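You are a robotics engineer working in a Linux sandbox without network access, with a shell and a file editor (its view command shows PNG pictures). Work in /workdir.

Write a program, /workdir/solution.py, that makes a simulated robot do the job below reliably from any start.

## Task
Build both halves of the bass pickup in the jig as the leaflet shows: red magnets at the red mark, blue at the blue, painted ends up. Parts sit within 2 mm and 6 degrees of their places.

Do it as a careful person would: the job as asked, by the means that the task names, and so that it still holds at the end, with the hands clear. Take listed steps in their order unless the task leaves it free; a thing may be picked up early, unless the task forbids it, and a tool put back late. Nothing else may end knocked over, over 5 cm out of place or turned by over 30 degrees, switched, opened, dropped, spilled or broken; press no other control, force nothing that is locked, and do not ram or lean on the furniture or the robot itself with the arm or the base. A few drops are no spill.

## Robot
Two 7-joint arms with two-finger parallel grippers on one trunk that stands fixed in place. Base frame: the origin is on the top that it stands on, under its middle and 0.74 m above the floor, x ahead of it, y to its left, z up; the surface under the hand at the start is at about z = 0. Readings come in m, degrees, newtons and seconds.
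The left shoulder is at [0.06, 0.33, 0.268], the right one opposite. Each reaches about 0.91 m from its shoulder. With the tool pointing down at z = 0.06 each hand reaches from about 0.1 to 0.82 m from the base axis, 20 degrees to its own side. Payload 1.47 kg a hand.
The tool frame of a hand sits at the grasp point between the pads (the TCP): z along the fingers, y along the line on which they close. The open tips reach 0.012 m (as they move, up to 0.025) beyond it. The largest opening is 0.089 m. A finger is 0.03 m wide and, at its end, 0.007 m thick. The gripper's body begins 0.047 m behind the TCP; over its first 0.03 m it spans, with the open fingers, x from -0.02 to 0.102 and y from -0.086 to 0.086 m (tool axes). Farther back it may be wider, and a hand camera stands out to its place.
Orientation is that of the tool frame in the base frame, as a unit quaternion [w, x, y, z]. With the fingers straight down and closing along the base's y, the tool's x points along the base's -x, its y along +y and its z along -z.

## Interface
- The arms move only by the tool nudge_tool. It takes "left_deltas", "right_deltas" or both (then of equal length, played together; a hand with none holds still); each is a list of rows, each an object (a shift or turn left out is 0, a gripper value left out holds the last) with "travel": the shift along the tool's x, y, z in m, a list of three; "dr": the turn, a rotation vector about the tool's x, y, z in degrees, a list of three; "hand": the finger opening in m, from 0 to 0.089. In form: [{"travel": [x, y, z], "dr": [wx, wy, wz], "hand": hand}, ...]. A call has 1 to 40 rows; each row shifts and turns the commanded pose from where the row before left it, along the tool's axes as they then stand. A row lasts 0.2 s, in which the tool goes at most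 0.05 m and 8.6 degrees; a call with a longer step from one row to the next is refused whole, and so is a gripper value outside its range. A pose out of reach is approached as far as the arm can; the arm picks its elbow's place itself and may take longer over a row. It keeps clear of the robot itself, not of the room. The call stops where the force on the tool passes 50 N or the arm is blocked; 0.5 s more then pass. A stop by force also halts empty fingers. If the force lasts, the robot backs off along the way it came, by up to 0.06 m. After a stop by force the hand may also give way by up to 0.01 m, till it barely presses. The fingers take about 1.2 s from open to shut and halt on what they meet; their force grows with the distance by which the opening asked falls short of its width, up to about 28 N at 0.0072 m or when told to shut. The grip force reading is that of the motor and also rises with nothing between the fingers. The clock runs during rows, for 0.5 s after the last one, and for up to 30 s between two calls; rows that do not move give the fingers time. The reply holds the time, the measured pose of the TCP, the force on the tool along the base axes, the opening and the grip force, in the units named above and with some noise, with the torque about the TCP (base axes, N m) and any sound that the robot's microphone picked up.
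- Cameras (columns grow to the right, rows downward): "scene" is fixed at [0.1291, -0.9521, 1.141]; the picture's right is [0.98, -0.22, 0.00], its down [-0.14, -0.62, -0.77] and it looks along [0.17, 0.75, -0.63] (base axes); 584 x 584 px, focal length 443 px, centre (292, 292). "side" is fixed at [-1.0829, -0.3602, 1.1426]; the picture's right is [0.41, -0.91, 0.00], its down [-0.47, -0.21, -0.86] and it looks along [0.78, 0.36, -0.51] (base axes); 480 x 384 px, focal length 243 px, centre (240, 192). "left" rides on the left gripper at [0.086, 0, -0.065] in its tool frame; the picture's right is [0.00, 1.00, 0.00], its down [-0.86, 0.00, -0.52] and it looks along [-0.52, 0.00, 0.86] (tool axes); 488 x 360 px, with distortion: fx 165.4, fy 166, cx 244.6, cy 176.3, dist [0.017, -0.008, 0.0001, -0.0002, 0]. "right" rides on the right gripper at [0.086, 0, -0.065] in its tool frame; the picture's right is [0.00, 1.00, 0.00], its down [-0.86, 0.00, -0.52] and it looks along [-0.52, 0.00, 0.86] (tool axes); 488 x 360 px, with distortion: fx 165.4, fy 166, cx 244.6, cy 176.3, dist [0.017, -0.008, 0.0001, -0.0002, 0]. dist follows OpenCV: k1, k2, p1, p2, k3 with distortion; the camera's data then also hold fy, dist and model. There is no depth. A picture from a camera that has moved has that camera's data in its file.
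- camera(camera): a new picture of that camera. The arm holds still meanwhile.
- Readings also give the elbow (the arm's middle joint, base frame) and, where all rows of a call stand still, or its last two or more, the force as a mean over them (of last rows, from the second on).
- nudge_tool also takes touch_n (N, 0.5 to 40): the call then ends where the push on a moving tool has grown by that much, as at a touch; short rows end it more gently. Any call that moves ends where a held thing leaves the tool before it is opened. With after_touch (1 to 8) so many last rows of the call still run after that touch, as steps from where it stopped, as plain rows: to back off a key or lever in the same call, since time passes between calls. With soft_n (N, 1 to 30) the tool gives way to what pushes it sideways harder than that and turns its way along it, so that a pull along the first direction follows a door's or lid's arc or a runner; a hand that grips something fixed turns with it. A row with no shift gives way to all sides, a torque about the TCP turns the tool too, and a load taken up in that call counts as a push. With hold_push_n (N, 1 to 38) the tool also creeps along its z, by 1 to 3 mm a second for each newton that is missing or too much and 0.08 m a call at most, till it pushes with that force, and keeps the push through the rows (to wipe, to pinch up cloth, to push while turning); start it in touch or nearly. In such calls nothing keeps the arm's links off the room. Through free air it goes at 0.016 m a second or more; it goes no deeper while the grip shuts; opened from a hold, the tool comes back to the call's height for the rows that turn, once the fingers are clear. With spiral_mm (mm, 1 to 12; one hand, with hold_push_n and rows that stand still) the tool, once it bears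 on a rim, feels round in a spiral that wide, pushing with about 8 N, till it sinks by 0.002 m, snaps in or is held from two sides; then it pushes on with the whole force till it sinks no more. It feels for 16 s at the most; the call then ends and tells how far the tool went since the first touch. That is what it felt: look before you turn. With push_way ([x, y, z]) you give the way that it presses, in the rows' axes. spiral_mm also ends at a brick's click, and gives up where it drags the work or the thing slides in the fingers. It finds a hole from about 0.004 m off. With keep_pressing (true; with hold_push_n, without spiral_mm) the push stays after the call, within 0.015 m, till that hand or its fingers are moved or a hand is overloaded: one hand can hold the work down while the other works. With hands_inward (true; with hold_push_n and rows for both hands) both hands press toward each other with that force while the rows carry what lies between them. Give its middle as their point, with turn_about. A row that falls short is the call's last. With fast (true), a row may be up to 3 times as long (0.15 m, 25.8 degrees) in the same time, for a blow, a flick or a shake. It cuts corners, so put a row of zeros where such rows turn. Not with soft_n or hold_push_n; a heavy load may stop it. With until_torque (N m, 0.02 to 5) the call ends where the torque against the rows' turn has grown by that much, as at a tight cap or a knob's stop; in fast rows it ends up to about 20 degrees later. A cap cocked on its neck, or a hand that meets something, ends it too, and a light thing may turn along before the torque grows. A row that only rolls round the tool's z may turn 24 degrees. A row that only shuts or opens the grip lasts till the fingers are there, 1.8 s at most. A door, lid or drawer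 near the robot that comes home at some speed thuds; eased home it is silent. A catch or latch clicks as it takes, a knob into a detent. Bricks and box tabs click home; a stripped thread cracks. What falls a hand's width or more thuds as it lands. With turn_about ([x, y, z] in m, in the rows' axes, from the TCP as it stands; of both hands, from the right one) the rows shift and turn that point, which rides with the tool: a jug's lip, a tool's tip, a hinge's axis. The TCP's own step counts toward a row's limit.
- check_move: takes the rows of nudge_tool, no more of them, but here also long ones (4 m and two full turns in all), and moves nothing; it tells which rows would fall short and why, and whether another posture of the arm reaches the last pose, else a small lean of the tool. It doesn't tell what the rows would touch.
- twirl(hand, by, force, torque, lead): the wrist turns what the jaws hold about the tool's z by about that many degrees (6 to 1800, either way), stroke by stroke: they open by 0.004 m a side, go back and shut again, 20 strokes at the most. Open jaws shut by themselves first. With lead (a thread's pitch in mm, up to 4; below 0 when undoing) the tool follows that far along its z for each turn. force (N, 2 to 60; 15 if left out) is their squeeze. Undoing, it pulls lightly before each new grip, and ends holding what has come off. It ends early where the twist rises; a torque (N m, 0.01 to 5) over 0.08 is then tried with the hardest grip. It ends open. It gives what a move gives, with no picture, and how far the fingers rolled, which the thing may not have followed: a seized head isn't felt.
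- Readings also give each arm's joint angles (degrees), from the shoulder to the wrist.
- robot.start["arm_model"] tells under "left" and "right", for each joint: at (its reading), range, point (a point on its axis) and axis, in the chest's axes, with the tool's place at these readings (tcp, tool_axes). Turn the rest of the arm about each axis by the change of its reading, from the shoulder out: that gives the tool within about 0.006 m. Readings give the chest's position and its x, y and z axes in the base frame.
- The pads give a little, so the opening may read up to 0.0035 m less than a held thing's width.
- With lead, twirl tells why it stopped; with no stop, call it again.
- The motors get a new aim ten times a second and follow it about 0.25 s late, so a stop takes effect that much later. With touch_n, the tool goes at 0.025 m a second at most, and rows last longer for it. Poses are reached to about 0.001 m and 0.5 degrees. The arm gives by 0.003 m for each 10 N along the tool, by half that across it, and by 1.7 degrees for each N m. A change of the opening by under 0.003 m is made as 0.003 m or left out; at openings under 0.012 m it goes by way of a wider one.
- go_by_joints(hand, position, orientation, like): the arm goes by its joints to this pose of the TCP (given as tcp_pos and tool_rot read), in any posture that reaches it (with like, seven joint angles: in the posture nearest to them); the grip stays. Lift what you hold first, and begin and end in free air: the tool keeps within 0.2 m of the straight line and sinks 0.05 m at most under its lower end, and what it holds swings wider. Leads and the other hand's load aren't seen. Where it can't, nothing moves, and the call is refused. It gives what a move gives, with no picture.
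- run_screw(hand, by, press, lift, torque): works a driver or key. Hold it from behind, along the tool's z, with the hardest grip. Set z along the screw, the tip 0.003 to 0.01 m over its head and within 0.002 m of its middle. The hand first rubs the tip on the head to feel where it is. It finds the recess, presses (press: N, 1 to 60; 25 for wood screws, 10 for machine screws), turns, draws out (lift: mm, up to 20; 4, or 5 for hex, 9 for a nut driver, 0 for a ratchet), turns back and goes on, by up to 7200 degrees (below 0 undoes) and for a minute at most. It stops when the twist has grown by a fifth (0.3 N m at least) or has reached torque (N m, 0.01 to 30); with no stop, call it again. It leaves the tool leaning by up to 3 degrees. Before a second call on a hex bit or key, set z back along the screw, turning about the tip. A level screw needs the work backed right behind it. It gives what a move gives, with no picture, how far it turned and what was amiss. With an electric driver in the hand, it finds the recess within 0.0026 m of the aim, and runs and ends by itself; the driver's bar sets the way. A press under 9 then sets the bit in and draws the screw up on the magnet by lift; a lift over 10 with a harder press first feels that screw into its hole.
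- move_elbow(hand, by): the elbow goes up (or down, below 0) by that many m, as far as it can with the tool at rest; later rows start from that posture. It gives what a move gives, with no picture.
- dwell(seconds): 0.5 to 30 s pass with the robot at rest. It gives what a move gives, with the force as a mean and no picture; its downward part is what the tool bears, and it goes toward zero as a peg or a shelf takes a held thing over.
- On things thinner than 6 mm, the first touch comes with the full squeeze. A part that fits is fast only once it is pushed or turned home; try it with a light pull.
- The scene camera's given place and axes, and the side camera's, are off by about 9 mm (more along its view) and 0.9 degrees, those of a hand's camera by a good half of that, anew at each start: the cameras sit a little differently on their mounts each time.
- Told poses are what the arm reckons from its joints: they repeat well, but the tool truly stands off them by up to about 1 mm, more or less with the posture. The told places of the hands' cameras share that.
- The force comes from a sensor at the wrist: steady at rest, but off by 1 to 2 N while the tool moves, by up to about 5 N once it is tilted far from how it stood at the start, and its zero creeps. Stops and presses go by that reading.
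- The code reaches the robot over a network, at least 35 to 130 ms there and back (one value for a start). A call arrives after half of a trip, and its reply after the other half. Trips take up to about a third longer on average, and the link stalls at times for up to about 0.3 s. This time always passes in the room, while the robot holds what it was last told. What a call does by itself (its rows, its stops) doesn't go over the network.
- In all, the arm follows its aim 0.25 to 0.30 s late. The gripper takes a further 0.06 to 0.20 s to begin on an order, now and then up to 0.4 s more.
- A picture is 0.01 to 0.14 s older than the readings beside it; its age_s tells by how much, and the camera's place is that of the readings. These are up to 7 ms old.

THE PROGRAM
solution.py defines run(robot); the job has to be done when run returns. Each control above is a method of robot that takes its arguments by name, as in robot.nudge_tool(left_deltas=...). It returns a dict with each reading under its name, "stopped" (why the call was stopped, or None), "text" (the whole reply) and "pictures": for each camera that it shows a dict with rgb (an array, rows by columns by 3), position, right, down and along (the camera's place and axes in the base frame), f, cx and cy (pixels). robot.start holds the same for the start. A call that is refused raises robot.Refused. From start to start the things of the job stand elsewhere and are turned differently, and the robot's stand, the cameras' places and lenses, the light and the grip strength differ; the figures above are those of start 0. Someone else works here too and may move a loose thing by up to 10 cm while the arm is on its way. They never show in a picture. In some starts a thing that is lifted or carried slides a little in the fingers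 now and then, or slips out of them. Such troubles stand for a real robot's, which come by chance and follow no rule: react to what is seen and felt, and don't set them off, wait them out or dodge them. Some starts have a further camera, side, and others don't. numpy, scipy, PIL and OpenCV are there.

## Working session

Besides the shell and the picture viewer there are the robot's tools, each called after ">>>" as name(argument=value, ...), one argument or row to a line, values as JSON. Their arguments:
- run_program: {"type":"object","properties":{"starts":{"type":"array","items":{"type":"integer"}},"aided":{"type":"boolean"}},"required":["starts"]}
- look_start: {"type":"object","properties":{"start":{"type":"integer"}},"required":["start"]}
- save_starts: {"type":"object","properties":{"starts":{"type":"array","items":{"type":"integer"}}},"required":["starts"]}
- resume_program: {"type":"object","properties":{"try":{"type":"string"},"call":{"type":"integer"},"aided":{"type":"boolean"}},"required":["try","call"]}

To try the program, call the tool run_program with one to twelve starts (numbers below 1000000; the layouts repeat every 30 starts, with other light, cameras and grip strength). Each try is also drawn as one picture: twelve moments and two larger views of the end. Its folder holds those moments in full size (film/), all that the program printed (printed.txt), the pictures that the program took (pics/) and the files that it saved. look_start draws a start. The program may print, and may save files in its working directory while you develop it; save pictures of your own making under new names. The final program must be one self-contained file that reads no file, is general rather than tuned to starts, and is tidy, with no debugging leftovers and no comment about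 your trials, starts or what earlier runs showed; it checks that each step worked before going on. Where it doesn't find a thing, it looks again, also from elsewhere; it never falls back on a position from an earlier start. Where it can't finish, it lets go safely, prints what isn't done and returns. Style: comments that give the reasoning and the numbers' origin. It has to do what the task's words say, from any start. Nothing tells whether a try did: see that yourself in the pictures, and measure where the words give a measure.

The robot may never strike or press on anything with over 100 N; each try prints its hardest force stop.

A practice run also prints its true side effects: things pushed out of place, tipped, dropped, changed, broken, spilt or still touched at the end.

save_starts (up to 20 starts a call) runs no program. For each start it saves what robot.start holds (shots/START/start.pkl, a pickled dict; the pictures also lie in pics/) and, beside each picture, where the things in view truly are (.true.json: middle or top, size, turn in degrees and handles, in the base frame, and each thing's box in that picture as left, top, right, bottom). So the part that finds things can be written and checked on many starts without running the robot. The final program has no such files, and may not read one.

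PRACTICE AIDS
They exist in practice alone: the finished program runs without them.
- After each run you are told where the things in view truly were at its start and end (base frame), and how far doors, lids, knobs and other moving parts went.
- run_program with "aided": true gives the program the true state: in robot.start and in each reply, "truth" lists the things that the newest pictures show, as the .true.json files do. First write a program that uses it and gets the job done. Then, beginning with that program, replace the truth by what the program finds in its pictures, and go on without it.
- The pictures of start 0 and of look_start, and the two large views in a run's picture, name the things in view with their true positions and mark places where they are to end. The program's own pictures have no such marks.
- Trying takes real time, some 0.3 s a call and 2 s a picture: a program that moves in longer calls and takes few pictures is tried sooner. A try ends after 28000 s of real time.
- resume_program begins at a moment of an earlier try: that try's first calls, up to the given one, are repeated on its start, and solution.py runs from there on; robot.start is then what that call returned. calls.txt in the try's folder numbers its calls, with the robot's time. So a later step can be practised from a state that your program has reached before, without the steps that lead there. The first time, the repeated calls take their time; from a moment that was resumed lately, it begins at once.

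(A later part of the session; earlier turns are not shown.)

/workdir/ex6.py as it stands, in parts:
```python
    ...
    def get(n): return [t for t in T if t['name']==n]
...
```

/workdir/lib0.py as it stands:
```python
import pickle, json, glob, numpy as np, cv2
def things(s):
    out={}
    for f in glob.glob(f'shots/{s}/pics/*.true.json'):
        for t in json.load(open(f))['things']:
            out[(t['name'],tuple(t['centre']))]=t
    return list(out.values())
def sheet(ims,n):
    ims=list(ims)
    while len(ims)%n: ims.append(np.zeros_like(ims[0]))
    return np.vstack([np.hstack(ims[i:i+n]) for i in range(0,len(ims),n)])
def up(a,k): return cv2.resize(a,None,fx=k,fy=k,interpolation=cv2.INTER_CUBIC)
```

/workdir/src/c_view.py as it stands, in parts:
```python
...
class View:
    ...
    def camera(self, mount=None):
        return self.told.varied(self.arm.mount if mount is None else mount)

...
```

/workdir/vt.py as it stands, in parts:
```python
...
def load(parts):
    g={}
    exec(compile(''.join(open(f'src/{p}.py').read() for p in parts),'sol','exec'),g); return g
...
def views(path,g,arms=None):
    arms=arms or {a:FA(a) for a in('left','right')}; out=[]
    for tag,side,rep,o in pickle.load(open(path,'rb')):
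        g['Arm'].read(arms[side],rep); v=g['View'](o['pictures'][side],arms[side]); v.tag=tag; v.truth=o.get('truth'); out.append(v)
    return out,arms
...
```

>>> run_program(
  starts=[1,19,13],
  aided=true,
)

```text
start 1: the program ran to its end; ended at 165 s after 127 calls; force stops 0; side effects: none; picture: runs/013_start1/film.png
truly, at the start (base frame, m): pickup jig middle [0.221, -0.093, 0.012], turned -36.0 degrees; brass base plate middle [0.209, 0.18, 0.017], turned -87.0 degrees; wound coil middle [0.272, 0.154, 0.016], turned -90.0 degrees; pickup cover middle [0.248, 0.296, 0.007], turned 132.0 degrees; north pole magnet middle [0.19, -0.27, 0.004], turned -82.0 degrees; north pole magnet middle [0.234, -0.284, 0.022], turned -90.0 degrees; north pole magnet middle [0.286, -0.316, 0.022], turned -90.0 degrees; north pole magnet middle [0.315, -0.307, 0.01], turned -3.0 degrees; brass base plate middle [0.209, 0.09, 0.017], turned -92.0 degrees; wound coil middle [0.343, 0.164, 0.016], turned 10.0 degrees; pickup cover middle [0.337, 0.09, 0.015], turned -96.0 degrees; south pole magnet middle [0.286, -0.252, 0.022], turned -90.0 degrees; south pole magnet middle [0.314, -0.256, 0.01], turned 72.0 degrees; south pole magnet middle [0.234, -0.316, 0.022], turned -90.0 degrees; south pole magnet middle [0.234, -0.348, 0.022], turned -90.0 degrees; pickup leaflet middle [0.497, -0.086, 0.133], turned -89.0 degrees
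truly, at the end (base frame, m): pickup jig middle [0.221, -0.093, 0.012], turned -36.0 degrees; brass base plate middle [0.209, 0.18, 0.017], turned -87.0 degrees; wound coil middle [0.202, -0.051, 0.028], turned 144.0 degrees; pickup cover middle [0.248, 0.296, 0.007], turned 132.0 degrees; north pole magnet middle [0.19, -0.27, 0.004], turned -82.0 degrees; north pole magnet middle [0.192, -0.044, 0.04], turned -126.0 degrees; north pole magnet middle [0.173, -0.077, 0.022], turned 146.0 degrees; north pole magnet middle [0.215, -0.054, 0.04], turned -99.0 degrees; brass base plate middle [0.202, -0.052, 0.019], turned 144.0 degrees; wound coil middle [0.343, 0.164, 0.016], turned 10.0 degrees; pickup cover middle [0.337, 0.09, 0.015], turned -96.0 degrees; south pole magnet middle [0.286, -0.252, 0.022], turned -90.0 degrees; south pole magnet middle [0.314, -0.256, 0.01], turned 72.0 degrees; south pole magnet middle [0.234, -0.316, 0.022], turned -90.0 degrees; south pole magnet middle [0.234, -0.348, 0.022], turned -90.0 degrees; coil board middle [0.275, 0.135, 0.008], turned -90.0 degrees
0.315, -0.307, 0.01] -3.0 0 [0.0, 0.02]
final [187.3 -40.6  40. ] yaw 0.00 tilt 0.00 match 0.00 seen 1.00
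m0 [ 286.9 -316.2   32. ] yaw -90.00 tilt 0.00 match 0.77 seen 1.00
m1 [ 287.  -315.3   32. ] yaw -90.00 tilt 0.00 match 0.73 seen 1.00
m01 [ 287.  -316.5   30.4] yaw -90.00 tilt 0.00 match 0.81 seen 1.00
[0.286, -0.316, 0.022]
grip False 0.0081 28.0 [0.1 0.1 0.1]
held0 [ 9.8  1.4 18.1] yaw 90.40 tilt 0.11 match -1.00 seen -1.00
coil [202.5 -51.1  36. ] yaw -36.95 tilt 0.00 match 0.70 seen 0.96
held1 [10.   1.3 18.1] yaw 90.40 tilt 0.13 match 0.56 seen 0.75
OFF (0, 0) pre [-1.4 -1.9 -5.3] hit True rel [-1.5 -1.7 -4.4] f [-0.3 -0.  -0.4] w 0.0081
     T north pole magnet [0.19, -0.27, 0.004] -82.0 90 [-0.001, 0.009]
     T north pole magnet [0.192, -0.044, 0.04] -126.0 90 [0.035, 0.045]
     T north pole magnet [0.194, -0.047, 0.054] -126.0 4 [0.044, 0.064]
     T north pole magnet [0.315, -0.307, 0.01] -3.0 0 [0.0, 0.02]
[]
     T north pole magnet [0.19, -0.27, 0.004] -82.0 90 [-0.001, 0.009]
     T north pole magnet [0.192, -0.044, 0.04] -126.0 90 [0.035, 0.045]
     T north pole magnet [0.173, -0.077, 0.022] 146.0 90 [0.017, 0.027]
     T north pole magnet [0.315, -0.307, 0.01] -3.0 0 [0.0, 0.02]
final [197.7 -47.5  41.7] yaw 0.00 tilt 0.00 match 0.42 seen 1.00
m0 [ 316.5 -306.9   20. ] yaw -3.00 tilt 0.00 match 0.62 seen 1.00
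m1 [ 316.9 -307.    20. ] yaw -3.00 tilt 0.00 match 0.35 seen 1.00
m01 [ 315.3 -306.9   17.6] yaw -3.00 tilt 0.00 match 0.40 seen 1.00
[0.315, -0.307, 0.01]
grip False 0.0081 27.7 [0.2 0.1 0.3]
held0 [ 9.  -1.2 18.3] yaw -179.66 tilt 0.11 match -1.00 seen -1.00
coil [201.9 -51.2  36. ] yaw -36.64 tilt 0.00 match 0.74 seen 0.85
held1 [ 6.9  0.8 18.2] yaw -179.66 tilt 0.70 match 0.68 seen 0.83
OFF (0, 0) pre [ 3.   0.6 -2. ] hit True rel [2.9 0.7 2.7] f [ 0.  -0.3 -1.1] w 0.0081
     T north pole magnet [0.19, -0.27, 0.004] -82.0 90 [-0.001, 0.009]
     T north pole magnet [0.192, -0.044, 0.04] -126.0 90 [0.035, 0.045]
     T north pole magnet [0.173, -0.077, 0.022] 146.0 90 [0.017, 0.027]
     T north pole magnet [0.203, -0.055, 0.046] 5.0 0 [0.036, 0.056]
[]
     T north pole magnet [0.19, -0.27, 0.004] -82.0 90 [-0.001, 0.009]
     T north pole magnet [0.192, -0.044, 0.04] -126.0 90 [0.035, 0.045]
     T north pole magnet [0.173, -0.077, 0.022] 146.0 90 [0.017, 0.027]
     T north pole magnet [0.215, -0.054, 0.04] -99.0 89 [0.035, 0.045]
final [206.7 -54.8  40. ] yaw 0.00 tilt 0.00 match 0.00 seen 1.00
real 318.7656672000885

start 19: the program ran to its end; ended at 168 s after 127 calls; force stops 0; side effects: none; picture: runs/013_start19/film.png
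truly, at the start (base frame, m): pickup jig middle [0.274, -0.042, 0.012], turned 93.0 degrees; brass base plate middle [0.259, 0.23, 0.017], turned -87.0 degrees; wound coil middle [0.316, 0.286, 0.014], turned 82.0 degrees; pickup cover middle [0.393, 0.27, 0.014], turned 7.0 degrees; north pole magnet middle [0.284, -0.202, 0.022], turned -90.0 degrees; north pole magnet middle [0.284, -0.234, 0.022], turned -90.0 degrees; north pole magnet middle [0.336, -0.266, 0.022], turned -90.0 degrees; north pole magnet middle [0.336, -0.298, 0.022], turned -90.0 degrees; brass base plate middle [0.259, 0.14, 0.017], turned -92.0 degrees; wound coil middle [0.33, 0.108, 0.016], turned -119.0 degrees; pickup cover middle [0.387, 0.14, 0.015], turned -96.0 degrees; south pole magnet middle [0.363, -0.235, 0.01], turned 16.0 degrees; south pole magnet middle [0.336, -0.234, 0.022], turned -90.0 degrees; south pole magnet middle [0.284, -0.266, 0.022], turned -90.0 degrees; south pole magnet middle [0.284, -0.298, 0.022], turned -90.0 degrees; pickup leaflet middle [0.539, 0.01, 0.133], turned -88.0 degrees
truly, at the end (base frame, m): pickup jig middle [0.274, -0.042, 0.012], turned 93.0 degrees; brass base plate middle [0.26, 0.23, 0.017], turned -87.0 degrees; wound coil middle [0.316, 0.286, 0.014], turned 84.0 degrees; pickup cover middle [0.394, 0.271, 0.014], turned 7.0 degrees; north pole magnet middle [0.272, -0.175, 0.004], turned 103.0 degrees; north pole magnet middle [0.306, -0.113, 0.022], turned 27.0 degrees; north pole magnet middle [0.123, -0.128, 0.004], turned -173.0 degrees; brass base plate middle [0.255, -0.08, 0.022], turned -88.0 degrees; wound coil middle [0.254, -0.08, 0.031], turned -87.0 degrees; pickup cover middle [0.389, 0.14, 0.015], turned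 -96.0 degrees; south pole magnet middle [0.333, -0.234, 0.022], turned -89.0 degrees; south pole magnet middle [0.281, -0.266, 0.022], turned -89.0 degrees; south pole magnet middle [0.282, -0.298, 0.022], turned -89.0 degrees; magnet stand middle [0.307, -0.25, 0.009], turned -89.0 degrees; patch plug middle [0.248, 0.6, 0.011], turned -90.0 degrees; patch plug middle [0.248, 0.56, 0.011], turned -90.0 degrees
rel [ 0.9 -3.7  1. ] f [ 0.1 -0.3 -1.3] w 0.0079
OFF (0, -1.4) pre [ 0.7 -4.  -1.9] hit True rel [ 0.6 -4.   1.1] f [-0.2 -0.2 -1.4] w 0.0079
OFF (0, 0) pre [ 0.6 -3.1 -1.9] hit True rel [ 0.2 -3.   1.1] f [-0.1 -0.3 -1.3] w 0.0079
     T north pole magnet [0.251, -0.1, 0.047] -87.0 1 [0.037, 0.057]
     T north pole magnet [0.335, -0.266, 0.022] -89.0 0 [0.012, 0.032]
[]
     T north pole magnet [0.272, -0.173, 0.007] 88.0 98 [0.0, 0.013]
     T north pole magnet [0.335, -0.266, 0.022] -89.0 0 [0.012, 0.032]
final [ 254.1 -101.5   40. ] yaw 0.00 tilt 0.00 match 0.00 seen 1.00
m0 [ 282.7 -234.7   32. ] yaw -90.00 tilt 0.00 match 0.88 seen 1.00
m1 [ 282.3 -234.5   32. ] yaw -90.00 tilt 0.00 match 0.88 seen 1.00
m01 [ 282.5 -235.1   31. ] yaw -90.00 tilt 0.00 match 0.77 seen 1.00
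[0.284, -0.234, 0.022]
grip False 0.0079 26.0 [0.1 0.1 0.4]
held0 [10.8  2.4 17.5] yaw 90.40 tilt 0.16 match -1.00 seen -1.00
coil [252.6 -81.7  36. ] yaw 95.94 tilt 0.00 match 0.90 seen 1.00
held1 [10.2  0.5 17.5] yaw 90.40 tilt 0.28 match 0.81 seen 0.77
OFF (0, 0) pre [-3.4 -0.3 -1.7] hit True rel [-3.3 -0.4 -1.1] f [-0.6 -0.2 -0.8] w 0.0079
     T north pole magnet [0.272, -0.175, 0.004] 103.0 90 [-0.001, 0.009]
     T north pole magnet [0.25, -0.086, 0.049] -176.0 1 [0.038, 0.059]
[]
     T north pole magnet [0.272, -0.175, 0.004] 103.0 90 [-0.001, 0.009]
     T north pole magnet [0.306, -0.113, 0.022] 27.0 90 [0.016, 0.028]
final [253.2 -87.7  40. ] yaw 0.00 tilt 0.00 match 0.00 seen 1.00
m0 [ 332.9 -265.7   32. ] yaw -90.00 tilt 0.00 match 0.65 seen 1.00
m1 [ 332.9 -265.4   32. ] yaw -90.00 tilt 0.00 match 0.81 seen 1.00
m01 [ 332.8 -266.1   30.6] yaw -90.00 tilt 0.00 match 0.77 seen 1.00
[0.336, -0.266, 0.022]
grip False 0.0079 26.1 [-0.2  0.2  0.5]
held0 [ 8.9  2.3 17.8] yaw 90.49 tilt 0.16 match -1.00 seen -1.00
coil [254.3 -84.1  36. ] yaw 90.71 tilt 0.00 match 0.72 seen 0.71
held1 [ 8.2  0.7 17.8] yaw 90.49 tilt 0.47 match 0.68 seen 0.71
OFF (0, 0) pre [ 2.9 -1.4 -1.6] hit True rel [ 2.9 -1.1 -1.5] f [ 0.5 -0.5 -0.9] w 0.0079
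     T north pole magnet [0.272, -0.175, 0.004] 103.0 90 [-0.001, 0.009]
     T north pole magnet [0.252, -0.076, 0.049] -41.0 1 [0.039, 0.059]
[]
     T north pole magnet [0.272, -0.175, 0.004] 103.0 90 [-0.001, 0.009]
     T north pole magnet [0.306, -0.113, 0.022] 27.0 90 [0.016, 0.028]
     T north pole magnet [0.124, -0.128, 0.004] -173.0 90 [-0.001, 0.009]
final [254.3 -78.1  40. ] yaw 0.00 tilt 0.00 match 0.00 seen 1.00
real 323.7389307022095

start 13: the program ran to its end; ended at 183 s after 127 calls; force stops 0; side effects: none; picture: runs/013_start13/film.png
truly, at the start (base frame, m): pickup jig middle [0.315, -0.064, 0.012], turned -91.0 degrees; brass base plate middle [0.259, 0.23, 0.017], turned -87.0 degrees; wound coil middle [0.315, 0.261, 0.016], turned -101.0 degrees; pickup cover middle [0.369, 0.342, 0.007], turned -92.0 degrees; north pole magnet middle [0.284, -0.202, 0.022], turned -90.0 degrees; north pole magnet middle [0.284, -0.234, 0.022], turned -90.0 degrees; north pole magnet middle [0.366, -0.323, 0.01], turned -84.0 degrees; north pole magnet middle [0.366, -0.266, 0.01], turned -177.0 degrees; brass base plate middle [0.259, 0.14, 0.017], turned -92.0 degrees; wound coil middle [0.323, 0.14, 0.016], turned -85.0 degrees; pickup cover middle [0.387, 0.14, 0.015], turned -96.0 degrees; south pole magnet middle [0.336, -0.202, 0.022], turned -90.0 degrees; south pole magnet middle [0.336, -0.234, 0.022], turned -90.0 degrees; south pole magnet middle [0.284, -0.266, 0.022], turned -90.0 degrees; south pole magnet middle [0.284, -0.298, 0.022], turned -90.0 degrees; pickup leaflet middle [0.533, -0.078, 0.133], turned -91.0 degrees
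truly, at the end (base frame, m): pickup jig middle [0.315, -0.064, 0.012], turned -91.0 degrees; brass base plate middle [0.258, 0.23, 0.017], turned -87.0 degrees; wound coil middle [0.315, 0.261, 0.016], turned -101.0 degrees; pickup cover middle [0.369, 0.342, 0.007], turned -92.0 degrees; north pole magnet middle [0.338, -0.006, 0.03], turned -92.0 degrees; north pole magnet middle [0.338, -0.018, 0.03], turned 179.0 degrees; north pole magnet middle [0.332, -0.029, 0.04], turned -94.0 degrees; north pole magnet middle [0.366, -0.266, 0.01], turned -177.0 degrees; brass base plate middle [0.338, -0.024, 0.019], turned 89.0 degrees; wound coil middle [0.338, -0.024, 0.028], turned 89.0 degrees; pickup cover middle [0.386, 0.14, 0.015], turned -96.0 degrees; south pole magnet middle [0.336, -0.202, 0.022], turned -90.0 degrees; south pole magnet middle [0.336, -0.234, 0.022], turned -90.0 degrees; south pole magnet middle [0.284, -0.266, 0.022], turned -90.0 degrees; south pole magnet middle [0.284, -0.298, 0.022], turned -90.0 degrees; pickup leaflet middle [0.533, -0.078, 0.133], turned -91.0 degrees
.02]
     T north pole magnet [0.366, -0.266, 0.01] -177.0 0 [0.0, 0.02]
final [337.9  -7.1  40. ] yaw 0.00 tilt 0.00 match 0.92 seen 1.00
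m0 [ 283.3 -234.4   32. ] yaw -90.00 tilt 0.00 match 0.96 seen 1.00
m1 [ 283.2 -234.2   32. ] yaw -90.00 tilt 0.00 match 1.00 seen 1.00
m01 [ 283.2 -234.7   31. ] yaw -90.00 tilt 0.00 match 0.94 seen 1.00
[0.284, -0.234, 0.022]
grip False 0.008 27.8 [ 0.  -0.2  0.6]
held0 [11.  -0.8 17.9] yaw 90.16 tilt 0.32 match -1.00 seen -1.00
coil [337.4 -23.6  36. ] yaw -91.69 tilt 0.00 match 0.84 seen 0.90
held1 [ 9.8 -0.1 17.9] yaw 90.16 tilt 0.58 match 0.62 seen 1.00
OFF (0, 0) pre [ 0.9 -0.2 -1.2] hit True rel [0.5 0.1 2.2] f [-0.5  0.7 -1.1] w 0.008
     T north pole magnet [0.338, -0.006, 0.03] -92.0 0 [0.02, 0.04]
     T north pole magnet [0.339, -0.018, 0.045] 178.0 0 [0.035, 0.055]
     T north pole magnet [0.366, -0.323, 0.01] -84.0 0 [0.0, 0.02]
     T north pole magnet [0.366, -0.266, 0.01] -177.0 0 [0.0, 0.02]
[]
     T north pole magnet [0.338, -0.006, 0.03] -92.0 0 [0.02, 0.04]
     T north pole magnet [0.338, -0.018, 0.03] 179.0 0 [0.02, 0.04]
     T north pole magnet [0.366, -0.323, 0.01] -84.0 0 [0.0, 0.02]
     T north pole magnet [0.366, -0.266, 0.01] -177.0 0 [0.0, 0.02]
final [337.5 -17.7  40.6] yaw 0.00 tilt 0.00 match 0.42 seen 1.00
m0 [ 366.6 -322.9   20. ] yaw -84.00 tilt 0.00 match 0.69 seen 1.00
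m1 [ 366.5 -323.4   20. ] yaw -84.00 tilt 0.00 match 0.58 seen 1.00
m01 [ 366.6 -323.    19. ] yaw -84.00 tilt 0.00 match 0.62 seen 1.00
[0.366, -0.323, 0.01]
grip False 0.008 27.6 [ 0.2 -0.1  0.6]
held0 [11.3  0.2 19.1] yaw 180.00 tilt 0.23 match -1.00 seen -1.00
coil [338.5 -24.8  36. ] yaw -91.50 tilt 0.00 match 0.64 seen 0.95
held1 [10.8 -0.  19.1] yaw -180.00 tilt 0.20 match 0.67 seen 1.00
OFF (0, 0) pre [-1.2  1.1 -1.4] hit True rel [-1.2  1.5  1. ] f [-0.  -0.3 -1.5] w 0.008
     T north pole magnet [0.338, -0.006, 0.03] -92.0 0 [0.02, 0.04]
     T north pole magnet [0.338, -0.018, 0.03] 179.0 0 [0.02, 0.04]
     T north pole magnet [0.34, -0.03, 0.046] -131.0 0 [0.036, 0.056]
     T north pole magnet [0.366, -0.266, 0.01] -177.0 0 [0.0, 0.02]
[]
     T north pole magnet [0.338, -0.006, 0.03] -92.0 0 [0.02, 0.04]
     T north pole magnet [0.338, -0.018, 0.03] 179.0 0 [0.02, 0.04]
     T north pole magnet [0.332, -0.029, 0.04] -94.0 90 [0.035, 0.045]
     T north pole magnet [0.366, -0.266, 0.01] -177.0 0 [0.0, 0.02]
final [338.3 -30.8  40. ] yaw 0.00 tilt 0.00 match 0.00 seen 1.00
real 348.42205238342285
```

```bash
cd /workdir; for s in 13 1 19; do echo == $s; grep -v '^     T' runs/013_start$s/printed.txt | cut -c1-200 | awk '/^final/{exit} {print}'; done
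```

```text
== 13
jig [314.9 -64.4  18. ] yaw -91.77 tilt 0.00 match 0.99 seen 0.97
mount [-0.4  0.  -6.5] [-0.11 -0.13 -0.11]
seen [258.5 138.8  18.2] yaw -92.78 tilt 0.20 match 1.00 seen 1.00
w 0.026
held0 [-0.1  0.7 19.4] yaw 0.19 tilt 0.31 match -1.00 seen -1.00
jig [314.8 -64.2  18. ] yaw -91.41 tilt 0.00 match 1.00 seen 0.29
held2 [-0.1 -0.3 19.4] yaw 0.30 tilt 0.51 match -1.00 seen -1.00
hit True rel [ 0.6  0.1 -4. ] f [ 0.1 -0.3 -0.6]
seen [322.1 139.6  23.7] yaw -85.70 tilt 0.05 match 0.96 seen 1.00
w 0.026
held0 [-0.1  0.7 13. ] yaw -0.09 tilt 0.10 match -1.00 seen -1.00
jig [314.7 -63.9  18. ] yaw -91.39 tilt 0.00 match 0.97 seen 0.32
held2 [-0.6 -0.  13. ] yaw 0.08 tilt 0.20 match -1.00 seen -1.00
hit False rel [-0.1  0.1  0.5] f [ 0.6 -0.2 -2.7]
jig [314.1 -64.6  18. ] yaw -91.53 tilt 0.00 match 0.94 seen 1.00
mount [-0.8 -0.7 -2. ] [-0.53 -0.3  -0.18]
CHECKPOINT 73.5 [-0.000794116386269244, -0.0007256439243187703, -0.0019816464173576746, -0.009292995854410619, -0.005304750334105061, -0.0031383879962867236] [-0.00037183373949502594, 1.76642831472103
A axes x [-0.    0.64 -0.77] z [ 0.   -0.77 -0.64]
A axes x [-0.    0.64  0.77] z [-0.    0.77 -0.64]
1.0
    right t 78.3 p [259.7   1.   98.8] yaw -89.6 f [ 0.1 -0.2  0.6] w 0.008 gf 0.0 q [132, -46, -98, 146, -177, -3, 108]  []
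    left t 85.5 p [260.9  63.5 159.4] yaw -90.3 f [ 0.1 -0.1  0. ] w 0.0176 gf 0.0 q [62, -39, -20, 172, 44, 24, 94]  []
    left t 86.5 p [260.1  45.4 137.8] yaw -90.6 f [-0.4 -0.3  0. ] w 0.0176 gf 0.0 q [74, -32, -27, 170, 55, 15, 86]  []
    left t 88.5 p [260.1  38.3 128.6] yaw -90.6 f [-0.2  0.   0.1] w 0.0176 gf 0.0 q [81, -29, -32, 168, 62, 12, 80]  []
    left t 89.9 p [259.7  63.8 158.9] yaw -90.5 f [-0.2 -0.2 -0.1] w 0.0176 gf 0.0 q [61, -39, -20, 172, 45, 23, 94]  []
    left t 97.2 p [203.6 620.6 250.9] yaw 59.5 f [-0.4 -0.5 -0.1] w 0.0176 gf 0.1 q [44, -98, -46, 132, -63, 127, -118]  []
m0 [ 283.7 -202.9   32. ] yaw -90.00 tilt 0.00 match 0.73 seen 1.00
m1 [ 283.9 -202.3   32. ] yaw -90.00 tilt 0.00 match 0.85 seen 1.00
m01 [ 283.7 -203.3   30.6] yaw -90.00 tilt 0.00 match 0.85 seen 1.00
[0.284, -0.202, 0.022]
grip False 0.008 27.7 [ 0.  -0.4  0.6]
held0 [10.3 -0.6 17.4] yaw 90.00 tilt 0.34 match -1.00 seen -1.00
coil [337.3 -25.1  36. ] yaw -91.62 tilt 0.00 match 0.57 seen 0.73
held1 [ 9.3 -0.3 17.4] yaw 90.00 tilt 0.30 match 0.98 seen 1.00
OFF (0, 0) pre [ 0.6  0.3 -1.1] hit True rel [0.1 0.8 3.2] f [-0.8 -0.1 -0.3] w 0.008
OFF (0.7, 0) pre [ 1.   0.5 -2.2] hit True rel [1.5 0.9 1.7] f [-0.5 -0.1 -1.5] w 0.008
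OFF (1.4, 0) pre [ 2.4  0.7 -1.9] hit True rel [2.4 0.9 1.8] f [-0.6 -0.3 -1.4] w 0.008
OFF (2, 0) pre [ 2.5  0.7 -1.6] hit True rel [2.2 0.7 1.9] f [-0.7 -0.1 -1.5] w 0.008
OFF (-0.7, 0) pre [-0.1  0.2 -2.8] hit False rel [0.2 0.7 8.6] f [-0.  -0.3 -0.4] w 0.008
OFF (-1.4, 0) pre [-1.3  0.4 -1.9] hit False rel [-1.   0.8  8. ] f [-0.2 -0.3 -0.4] w 0.008
OFF (0, 0.7) pre [ 0.7  1.6 -1.8] hit True rel [0.6 1.3 2.1] f [-0.3 -0.2 -0.6] w 0.008
OFF (0, 1.4) pre [ 1.1  1.5 -2.6] hit True rel [0.1 2.  1.7] f [-0.5 -0.2 -1.3] w 0.008
OFF (0, -0.7) pre [ 0.5 -0.2 -2. ] hit True rel [ 1.1 -0.3  1.7] f [-0.4 -0.4 -1.3] w 0.008
OFF (0, -1.4) pre [ 0.7 -1.3 -2.3] hit True rel [ 1.  -1.2  1.8] f [-0.2 -0.4 -1.5] w 0.008
OFF (0, 0) pre [ 0.6  0.9 -2.4] hit True rel [0.1 0.7 2.9] f [-1.2 -0.3 -1.1] w 0.008
[]
== 1
jig [221.2 -93.   18. ] yaw -35.83 tilt 0.00 match 1.00 seen 0.97
mount [-3.3 -2.4  4.8] [-0.27  0.02  0.07]
seen [208.9  89.8  18.1] yaw -91.98 tilt 0.11 match 0.97 seen 1.00
w 0.026
held0 [ 0.1 -0.2 20.7] yaw 0.03 tilt 0.30 match -1.00 seen -1.00
jig [221.7 -92.5  18. ] yaw -35.72 tilt 0.00 match 1.00 seen 0.28
held2 [ 0.4  0.3 20.5] yaw -0.16 tilt 0.60 match -1.00 seen -1.00
hit True rel [ 0.6 -0.5 -3.5] f [ 0.4 -0.   0.3]
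seen [271.4 154.6  23.8] yaw -89.52 tilt 0.16 match 1.00 seen 1.00
w 0.026
held0 [-0.4 -0.1 13.9] yaw -0.32 tilt 0.31 match -1.00 seen -1.00
jig [221.6 -92.7  18. ] yaw -36.00 tilt 0.00 match 1.00 seen 0.39
held2 [-0.9  0.4 13.8] yaw -0.29 tilt 0.23 match -1.00 seen -1.00
hit False rel [-0.3 -0.5  0.5] f [ 0.1  2.  -3. ]
jig [221.3 -92.9  18. ] yaw -36.43 tilt 0.00 match 0.99 seen 1.00
mount [-0.7  1.2  0.5] [0.05 0.11 0.02]
CHECKPOINT 66.8 [-0.0006645558334300098, 0.001218577450482879, 0.00045005889303244496, 0.0007912463915219847, 0.0019038126774874053, 0.0003668502718724519] [-0.0032886268894022045, -0.0023756160384176
A axes x [-0.    0.64 -0.77] z [ 0.   -0.77 -0.64]
A axes x [-0.    0.64  0.77] z [-0.    0.77 -0.64]
1.0
    right t 71.3 p [257.4   0.6 101.3] yaw -89.8 f [0.  0.5 0.8] w 0.0081 gf 0.1 q [18, 15, 6, 162, -69, -47, 4]  []
    left t 78.4 p [259.8  62.6 159.4] yaw -89.8 f [-0.3 -0.6 -0.2] w 0.0177 gf 0.0 q [11, -41, 30, 168, 77, 50, 75]  []
    left t 79.3 p [259.3  44.  137.7] yaw -90.1 f [ 0.1 -0.3 -0.2] w 0.0177 gf 0.0 q [12, -33, 35, 166, 84, 44, 69]  []
    left t 81.2 p [259.7  36.6 128.4] yaw -89.9 f [ 0.3 -0.2 -0.2] w 0.0177 gf 0.1 q [12, -29, 37, 165, 88, 41, 67]  []
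    left t 82.5 p [259.3  62.9 159. ] yaw -89.9 f [-0.3 -0.5 -0.5] w 0.0177 gf 0.1 q [11, -41, 29, 168, 77, 50, 74]  []
    left t 89.7 p [199.  619.8 251.1] yaw 59.9 f [-0.1 -0.4 -0.2] w 0.0177 gf 0.1 q [10, -61, -52, 137, -44, 90, -142]  []
m0 [ 235.5 -284.4   32. ] yaw -90.00 tilt 0.00 match 0.65 seen 1.00
m1 [ 235.2 -283.6   32. ] yaw -90.00 tilt 0.00 match 0.65 seen 1.00
m01 [ 235.3 -284.3   31. ] yaw -90.00 tilt 0.00 match 0.75 seen 1.00
[0.234, -0.284, 0.022]
grip False 0.0081 28.0 [ 0.2 -0.1  0.1]
held0 [ 9.7  1.1 18.8] yaw 90.49 tilt 0.00 match -1.00 seen -1.00
coil [201.9 -51.1  36. ] yaw -35.73 tilt 0.00 match 0.61 seen 0.68
held1 [ 8.8  0.4 18.8] yaw 90.49 tilt 0.06 match 0.65 seen 1.00
OFF (0, 0) pre [ 2.3 -1.4 -2.9] hit True rel [ 2.6 -1.5  1.2] f [ 0.3 -0.5 -0.9] w 0.0081
OFF (0.7, 0) pre [ 2.6 -1.4 -2.7] hit True rel [ 2.7 -1.2  0.9] f [-0.2 -0.2 -0.9] w 0.0081
OFF (1.4, 0) pre [ 3.3 -1.3 -1.6] hit True rel [ 3.4 -1.   0.9] f [ 0.2 -0.3 -1.4] w 0.0081
OFF (2, 0) pre [ 4.1 -0.9 -1.9] hit True rel [ 4.4 -0.9  1.2] f [ 0.4 -0.4 -1.2] w 0.0081
OFF (-0.7, 0) pre [ 1.6 -1.2 -1.9] hit True rel [ 1.8 -1.3  0.9] f [ 0.5  0.  -1.3] w 0.0081
OFF (-1.4, 0) pre [ 0.5 -1.3 -1.6] hit True rel [ 0.6 -0.5  0.9] f [ 0.1  0.1 -1.2] w 0.0081
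OFF (0, 0.7) pre [ 1.4 -0.6 -1.6] hit True rel [2.1 0.2 1. ] f [ 0.5  0.  -0.5] w 0.0081
OFF (0, 1.4) pre [ 2.1 -0.  -2. ] hit True rel [2.3 0.1 1.1] f [-0.1 -0.  -1.2] w 0.0081
OFF (0, -0.7) pre [ 2.2 -2.  -1.9] hit True rel [ 2.4 -1.6  1. ] f [-0.  -0.4 -1.2] w 0.0081
OFF (0, -1.4) pre [ 1.6 -2.8 -2.3] hit True rel [ 1.8 -2.8  1. ] f [ 0.2  0.1 -0.9] w 0.0081
OFF (0, 0) pre [ 2.4 -1.  -2.3] hit True rel [ 2.3 -0.8  1. ] f [-0.2 -0.1 -1.1] w 0.0081
[]
== 19
jig [273.6 -41.   18. ] yaw 93.07 tilt 0.00 match 0.40 seen 0.97
mount [-3.1 -3.7 -5.6] [-1.43  0.97  0.62]
seen [259.3 139.4  18.4] yaw -94.34 tilt 0.55 match 0.52 seen 1.00
w 0.026
held0 [ 0.8  0.  19.7] yaw -0.12 tilt 0.57 match -1.00 seen -1.00
jig [274.6 -40.9  18. ] yaw 93.22 tilt 0.00 match 0.27 seen 0.28
held2 [ 2.8  0.3 20. ] yaw -1.86 tilt 0.56 match -1.00 seen -1.00
hit True rel [ 0.6 -0.1 -5.2] f [-0.3 -0.2 -0.4]
seen [327.4 109.7  24.6] yaw -116.91 tilt 0.55 match 0.40 seen 1.00
w 0.026
held0 [ 1.  -1.1 13.3] yaw 0.51 tilt 0.71 match -1.00 seen -1.00
jig [275.4 -39.5  18. ] yaw 92.86 tilt 0.00 match 0.41 seen 0.34
held2 [ 3.7 -3.7 13.5] yaw 0.54 tilt 0.81 match -1.00 seen -1.00
hit True rel [ 1.1 -1.1 -5.1] f [-0.1 -0.2  0.5]
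jig [272.8 -42.1  18. ] yaw 92.78 tilt 0.00 match 0.85 seen 1.00
mount [ 7.1 -3.3  6.9] [-0.47 -0.26 -0.19]
CHECKPOINT 61.1 [0.007117567083304977, -0.00325376577848317, 0.006907019978106169, -0.008218956792308012, -0.004454445025073391, -0.0034022977608969777] [-0.0030729864304996414, -0.0036550460637316848
A axes x [-0.    0.64 -0.77] z [ 0.   -0.77 -0.64]
A axes x [-0.    0.64  0.77] z [-0.    0.77 -0.64]
1.0
    right t 65.9 p [256.2  -0.  101.3] yaw -90.0 f [-0.1  1.8  0.6] w 0.0072 gf 0.0 q [132, -46, -97, 146, -177, -3, 109]  []
    left t 73.1 p [259.3  64.1 158.5] yaw -89.3 f [0.4 1.  0.5] w 0.0175 gf 0.1 q [49, -37, -6, 171, 59, 29, 85]  []
    left t 74.0 p [259.5  45.7 137.2] yaw -89.6 f [0.5 0.4 0.2] w 0.0175 gf 0.0 q [57, -28, -8, 168, 71, 22, 75]  []
    left t 76.0 p [259.8  38.2 128.2] yaw -89.6 f [0.3 0.4 0. ] w 0.0175 gf 0.0 q [60, -24, -9, 167, 77, 21, 70]  []
    left t 77.3 p [259.5  64.4 159.2] yaw -89.6 f [ 0.2  0.3 -0.5] w 0.0175 gf 0.0 q [49, -37, -6, 171, 58, 29, 86]  []
    left t 84.5 p [195.7 621.4 248.2] yaw 60.4 f [-0.2 -0.5  0. ] w 0.0175 gf 0.0 q [35, -90, -50, 134, -60, 118, -124]  []
m0 [ 283.8 -202.6   32. ] yaw -90.00 tilt 0.00 match 0.96 seen 1.00
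m1 [ 283.4 -201.8   32. ] yaw -90.00 tilt 0.00 match 0.92 seen 1.00
m01 [ 283.5 -203.    30.5] yaw -90.00 tilt 0.00 match 0.90 seen 1.00
[0.284, -0.202, 0.022]
grip False 0.0084 25.7 [0.8 0.  0.4]
held0 [10.   2.7 19.9] yaw 90.16 tilt 0.26 match -1.00 seen -1.00
coil [253.3 -83.5  36. ] yaw 92.77 tilt 0.00 match 0.85 seen 1.00
held1 [ 9.5  1.1 19.9] yaw 90.16 tilt 0.46 match 0.68 seen 0.77
OFF (0, 0) pre [ 0.5 -2.8 -3.5] hit True rel [ 0.8 -2.3  1.1] f [-0.3 -0.  -0.5] w 0.0079
OFF (0.7, 0) pre [ 1.  -3.  -2.5] hit True rel [ 1.5 -3.4  0.9] f [ 0.3 -0.1 -1.1] w 0.0079
OFF (1.4, 0) pre [ 1.9 -2.4 -2.1] hit True rel [ 2.2 -2.8  1.1] f [ 0.2 -0.3 -1.1] w 0.0079
OFF (2, 0) pre [ 2.7 -3.4 -2.1] hit True rel [ 2.7 -3.3  0.9] f [ 0.1 -0.2 -1.2] w 0.0079
OFF (-0.7, 0) pre [-0.3 -2.4 -2. ] hit True rel [-0.5 -2.8  1.1] f [ 0.  -0.1 -1. ] w 0.0079
OFF (-1.4, 0) pre [-1.2 -3.2 -1.5] hit True rel [-1.1 -2.8  1.1] f [ 0.  -0.2 -1.3] w 0.0079
OFF (0, 0.7) pre [ 0.5 -2.9 -1.5] hit True rel [ 0.6 -2.5  1.1] f [ 0.  -0.2 -1.1] w 0.0079
OFF (0, 1.4) pre [ 0.3 -1.6 -2.2] hit True rel [ 0.7 -1.6  1.2] f [ 0.3 -0.3 -1. ] w 0.0079
OFF (0, -0.7) pre [ 0.6 -4.  -2.5] hit True rel [ 0.9 -3.7  1. ] f [ 0.1 -0.3 -1.3] w 0.0079
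OFF (0, -1.4) pre [ 0.7 -4.  -1.9] hit True rel [ 0.6 -4.   1.1] f [-0.2 -0.2 -1.4] w 0.0079
OFF (0, 0) pre [ 0.6 -3.1 -1.9] hit True rel [ 0.2 -3.   1.1] f [-0.1 -0.3 -1.3] w 0.0079
[]
```

```bash
cd /workdir; cat > t1.py <<'E'
from vt import *
G=load(['a_head','b_arm','c_view']); globals().update(G)
ims=[]
for s in (13,19,1):
    V,arms=views(f'runs/013_start{s}/log.pkl',G)
    for tag in ('mag_pre','mag_hover','mag_over','mag_rim','hand1'):
        v=[v for v in V if v.tag==tag][0]
        y0={'mag_pre':90}.get(tag,140)
        ims.append(up(v.rgb.astype(np.uint8)[...,::-1][y0:y0+120,205:285],4.5))
cv2.imwrite('v/a.png',sheet(ims,5))
E
python t1.py
```

```text
(no output)
```

View /workdir/v/a.png

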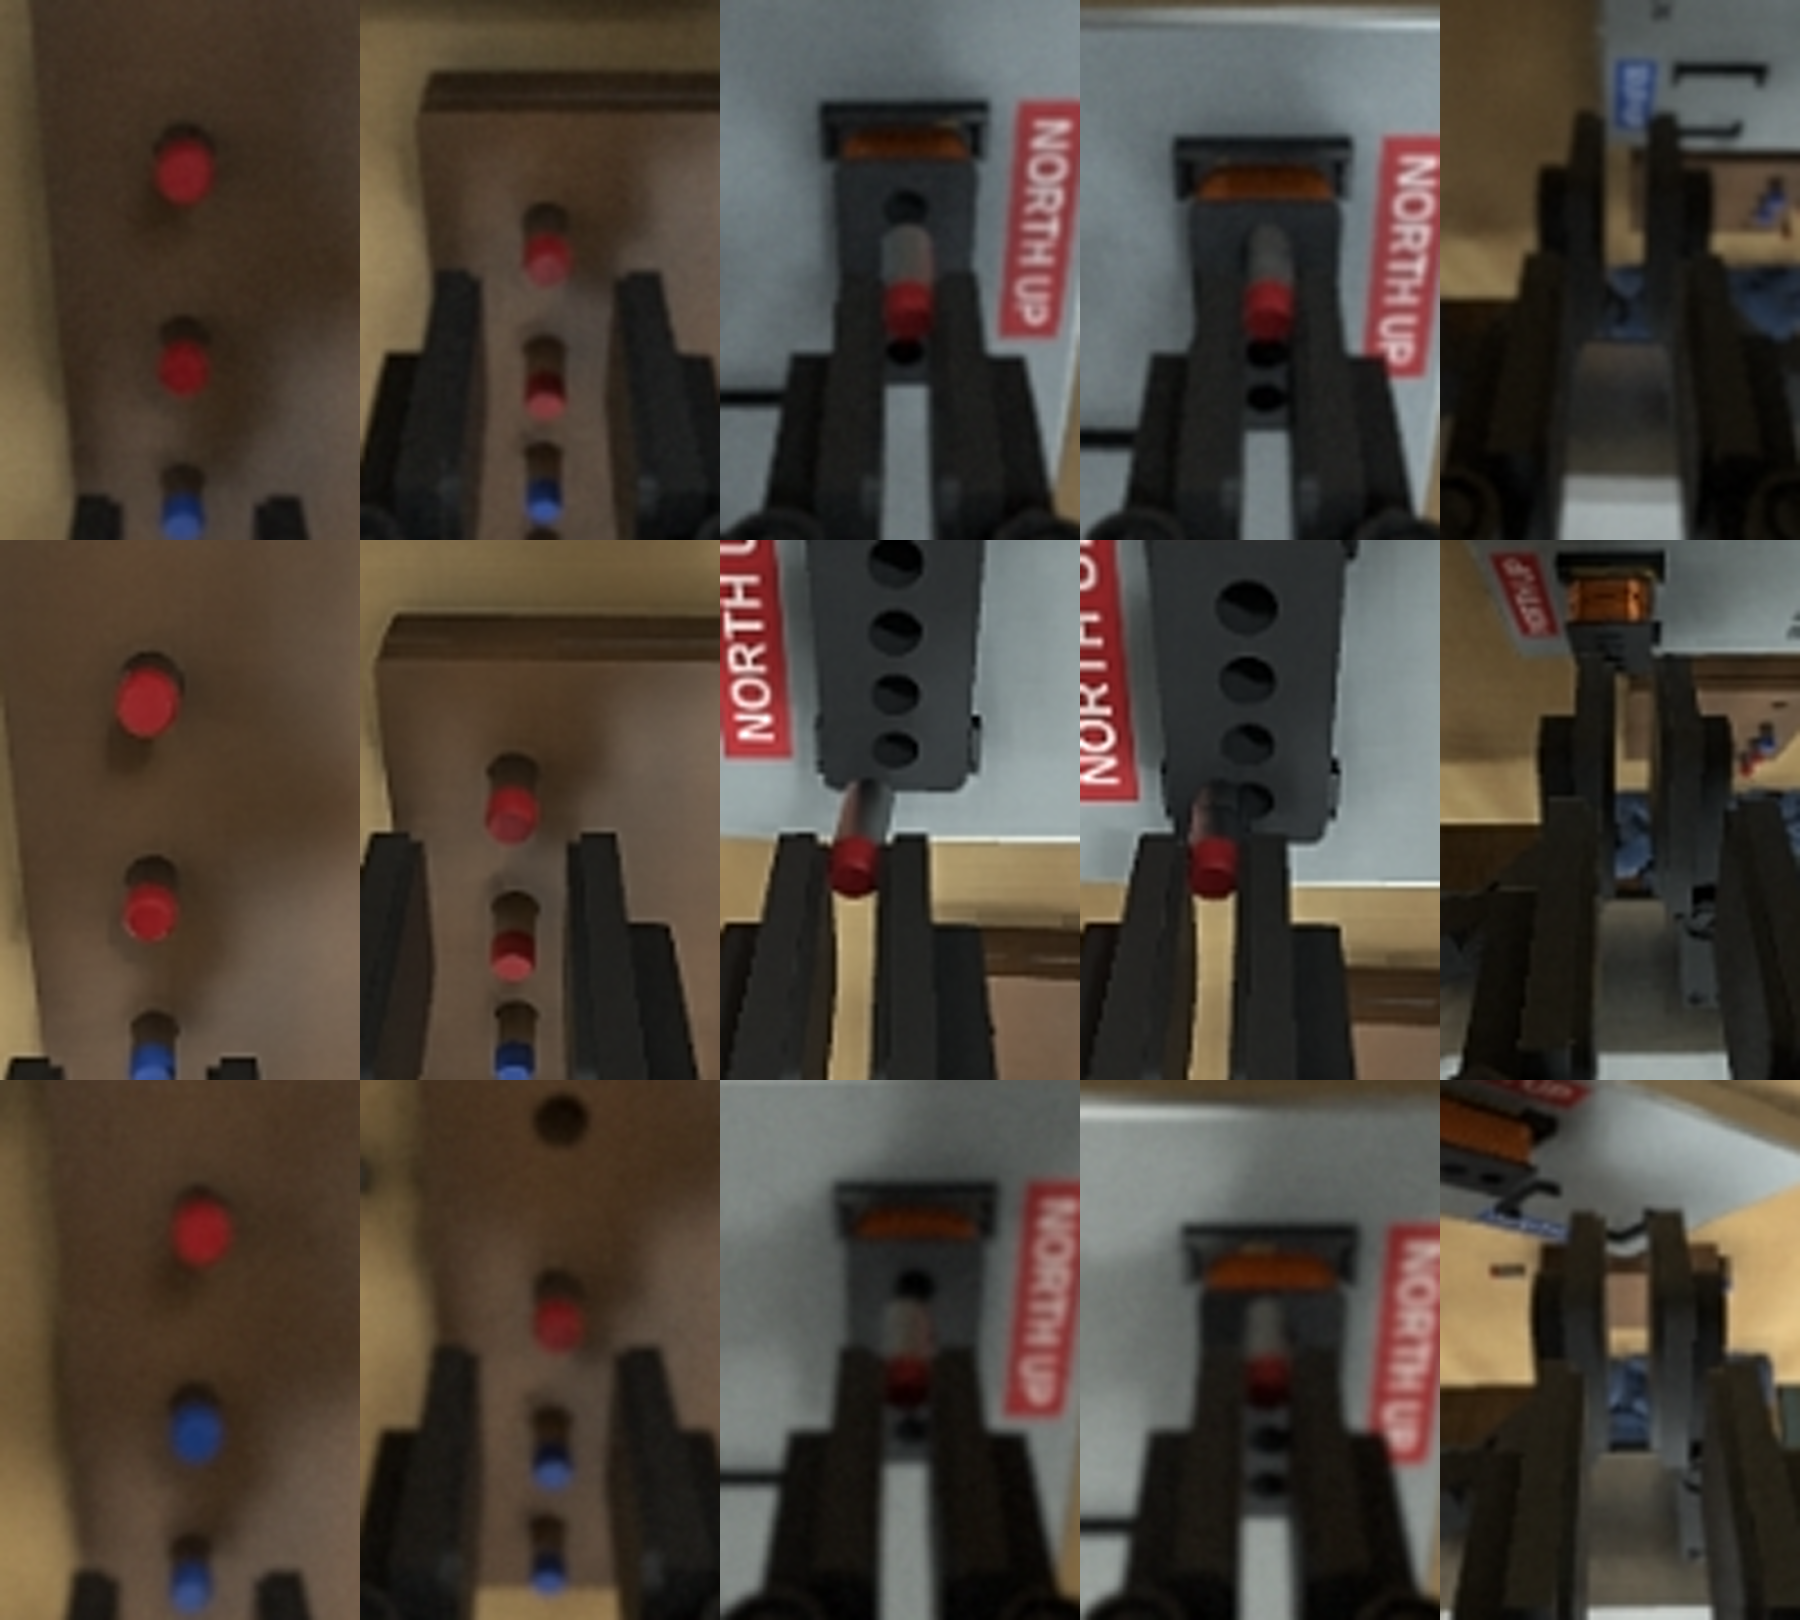

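```bash
cd /workdir; sed -n 72,100p runs/013_start13/calls.txt | tr '\n' ';'; cat > solution.py <<'E'
import numpy as np, time
def run(robot):
    def say(n,o):
        extra=[l for l in o['text'].split('\n') if not l.startswith(('left','right','chest','clock'))]
        print(n,o.get('clock'),np.round(np.array(o['right_tcp_pos'])*1000,1),o['right_tool_rot'],o['right_contact_force'],o['right_gripper_width'],o['stopped'],extra,[ (t['centre'],t['tilt']) for t in o.get('truth',[]) if 'north' in t['name'] and t['centre'][1]>-0.1],flush=True)
    N=lambda rows,**k: robot.nudge_tool(right_deltas=rows,**k)
    print(list(robot.start.keys()))
    say('still',N([{}]))
    for d in ((0,0),(-2.0,1.5),(1.5,0),(0,-2.5),(-1.5,0)):
        if d!=(0,0):
            say('up',N([{'travel':[0,0,-0.009]}]*2))
            say('over',N([{'travel':[d[0]/1000,d[1]/1000,0]}]))
            say('down',N([{'travel':[0,0,0.002]}]*10,touch_n=4))
        t=time.time()
        say('spiral',N([{}],hold_push_n=8,spiral_mm=4)); print(time.time()-t)
        say('still',N([{}]))
        o=robot.camera(camera='right'); print([(t['name'],t['centre'],t['tilt'],t['yaw']) for t in o['truth'] if 'jig' in t['name'] or 'north' in t['name'] and t['centre'][1]>-0.1])
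E
```

```text
72 114.2 s nudge_tool;73 115.2 s nudge_tool;74 116.9 s nudge_tool;75 117.9 s nudge_tool;76 119.7 s nudge_tool;77 119.8 s camera;78 120.8 s nudge_tool;79 122.7 s nudge_tool;80 123.9 s nudge_tool;81 125.7 s nudge_tool;82 126.9 s nudge_tool;83 128.6 s nudge_tool;84 129.6 s nudge_tool;85 131.4 s nudge_tool;86 132.4 s nudge_tool;87 134.1 s nudge_tool;88 135.1 s nudge_tool;89 136.7 s nudge_tool;90 137.8 s nudge_tool;91 139.6 s nudge_tool;92 139.7 s camera;93 140.7 s nudge_tool;94 141.5 s nudge_tool;95 141.7 s camera;96 141.8 s check_move;97 144.4 s nudge_tool;98 144.6 s camera;99 146.3 s nudge_tool;100 146.5 s camera;
```

>>> resume_program(
  try="013_start13",
  call=76,
  aided=true,
)

```text
start 13: the program ran to its end; ended at 169 s after 28 calls; force stops 0; side effects: sp north0 is still touched; picture: runs/014_start13/film.png
truly, at the start (base frame, m): pickup jig middle [0.315, -0.064, 0.012], turned -91.0 degrees; brass base plate middle [0.259, 0.23, 0.017], turned -87.0 degrees; wound coil middle [0.315, 0.261, 0.016], turned -101.0 degrees; pickup cover middle [0.369, 0.342, 0.007], turned -92.0 degrees; north pole magnet middle [0.284, -0.202, 0.022], turned -90.0 degrees; north pole magnet middle [0.284, -0.234, 0.022], turned -90.0 degrees; north pole magnet middle [0.366, -0.323, 0.01], turned -84.0 degrees; north pole magnet middle [0.366, -0.266, 0.01], turned -177.0 degrees; brass base plate middle [0.259, 0.14, 0.017], turned -92.0 degrees; wound coil middle [0.323, 0.14, 0.016], turned -85.0 degrees; pickup cover middle [0.387, 0.14, 0.015], turned -96.0 degrees; south pole magnet middle [0.336, -0.202, 0.022], turned -90.0 degrees; south pole magnet middle [0.336, -0.234, 0.022], turned -90.0 degrees; south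 pole magnet middle [0.284, -0.266, 0.022], turned -90.0 degrees; south pole magnet middle [0.284, -0.298, 0.022], turned -90.0 degrees; pickup leaflet middle [0.533, -0.078, 0.133], turned -91.0 degrees
truly, at the end (base frame, m): pickup jig middle [0.315, -0.064, 0.012], turned -91.0 degrees; brass base plate middle [0.258, 0.23, 0.017], turned -87.0 degrees; wound coil middle [0.315, 0.261, 0.016], turned -101.0 degrees; pickup cover middle [0.369, 0.342, 0.007], turned -92.0 degrees; north pole magnet middle [0.337, -0.005, 0.04], turned -75.0 degrees; north pole magnet middle [0.284, -0.234, 0.022], turned -90.0 degrees; north pole magnet middle [0.366, -0.323, 0.01], turned -84.0 degrees; north pole magnet middle [0.366, -0.266, 0.01], turned -177.0 degrees; brass base plate middle [0.338, -0.024, 0.019], turned 89.0 degrees; wound coil middle [0.338, -0.024, 0.028], turned 89.0 degrees; pickup cover middle [0.386, 0.14, 0.015], turned -96.0 degrees; south pole magnet middle [0.336, -0.202, 0.022], turned -90.0 degrees; south pole magnet middle [0.336, -0.234, 0.022], turned -90.0 degrees; south pole magnet middle [0.284, -0.266, 0.022], turned -90.0 degrees; south pole magnet middle [0.284, -0.298, 0.022], turned -90.0 degrees; pickup leaflet middle [0.533, -0.078, 0.133], turned -91.0 degrees
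 69.2] [-0.006, 0.716, 0.698, 0.006] [0.0, 0.0, 1.2] 0.0076 stopped in row 7 (right hand): the force on the tool changed by as much as was asked; the commanded pose now lies on the row's line, as far along as the tool got ["stopped in row 7 (right hand): the force on the tool changed by as much as was asked; the commanded pose now lies on the row's line, as far along as the tool got"] [([0.337, -0.005, 0.046], 9)]
spiral 154.6 [336.9 -17.5  61. ] [-0.006, 0.717, 0.697, 0.007] [0.7, 0.0, 1.0] 0.0076 stopped in row 1 (right hand): it sank and bears again, or is held from two sides; the commanded pose is now the measured one ['the right tool went since the first touch: [0.0008, -0.0013, -0.0081]', 'stopped in row 1 (right hand): it sank and bears again, or is held from two sides; the commanded pose is now the measured one'] [([0.337, -0.006, 0.038], 7)]
11.65518856048584
still 155.5 [336.9 -17.5  61. ] [-0.005, 0.717, 0.697, 0.006] [0.0, -0.3, 1.1] 0.0076 None [] [([0.337, -0.006, 0.038], 7)]
[('pickup jig', [0.315, -0.064, 0.012], 0, -91.0), ('north pole magnet', [0.337, -0.006, 0.038], 7, -76.0)]
up 156.6 [336.7 -17.7  79.4] [-0.006, 0.717, 0.697, 0.007] [-0.2, -0.2, 0.1] 0.0076 None [] [([0.337, -0.006, 0.056], 7)]
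over 157.5 [337.  -19.6  79.2] [-0.006, 0.717, 0.697, 0.007] [-0.1, -0.3, 0.1] 0.0076 None [] [([0.337, -0.008, 0.056], 7)]
down 159.6 [336.7 -19.5  68.9] [-0.005, 0.717, 0.697, 0.006] [-0.2, -0.5, 1.1] 0.0076 stopped in row 8 (right hand): the force on the tool changed by as much as was asked; the commanded pose now lies on the row's line, as far along as the tool got ["stopped in row 8 (right hand): the force on the tool changed by as much as was asked; the commanded pose now lies on the row's line, as far along as the tool got"] [([0.337, -0.008, 0.046], 7)]
spiral 168.3 [337.2 -16.3  61.6] [-0.007, 0.717, 0.697, 0.008] [0.8, -0.2, 1.4] 0.0076 stopped in row 1 (right hand): it sank and bears again, or is held from two sides; the commanded pose is now the measured one ['the right tool went since the first touch: [-0.0001, 0.0026, -0.0069]', 'stopped in row 1 (right hand): it sank and bears again, or is held from two sides; the commanded pose is now the measured one'] [([0.337, -0.005, 0.04], 14)]
28.798965454101562
still 169.1 [337.2 -16.3  61.6] [-0.007, 0.717, 0.697, 0.008] [0.6, -0.2, 0.8] 0.0076 None [] [([0.337, -0.005, 0.04], 14)]
[('pickup jig', [0.315, -0.064, 0.012], 0, -91.0), ('north pole magnet', [0.337, -0.005, 0.04], 14, -75.0)]
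```

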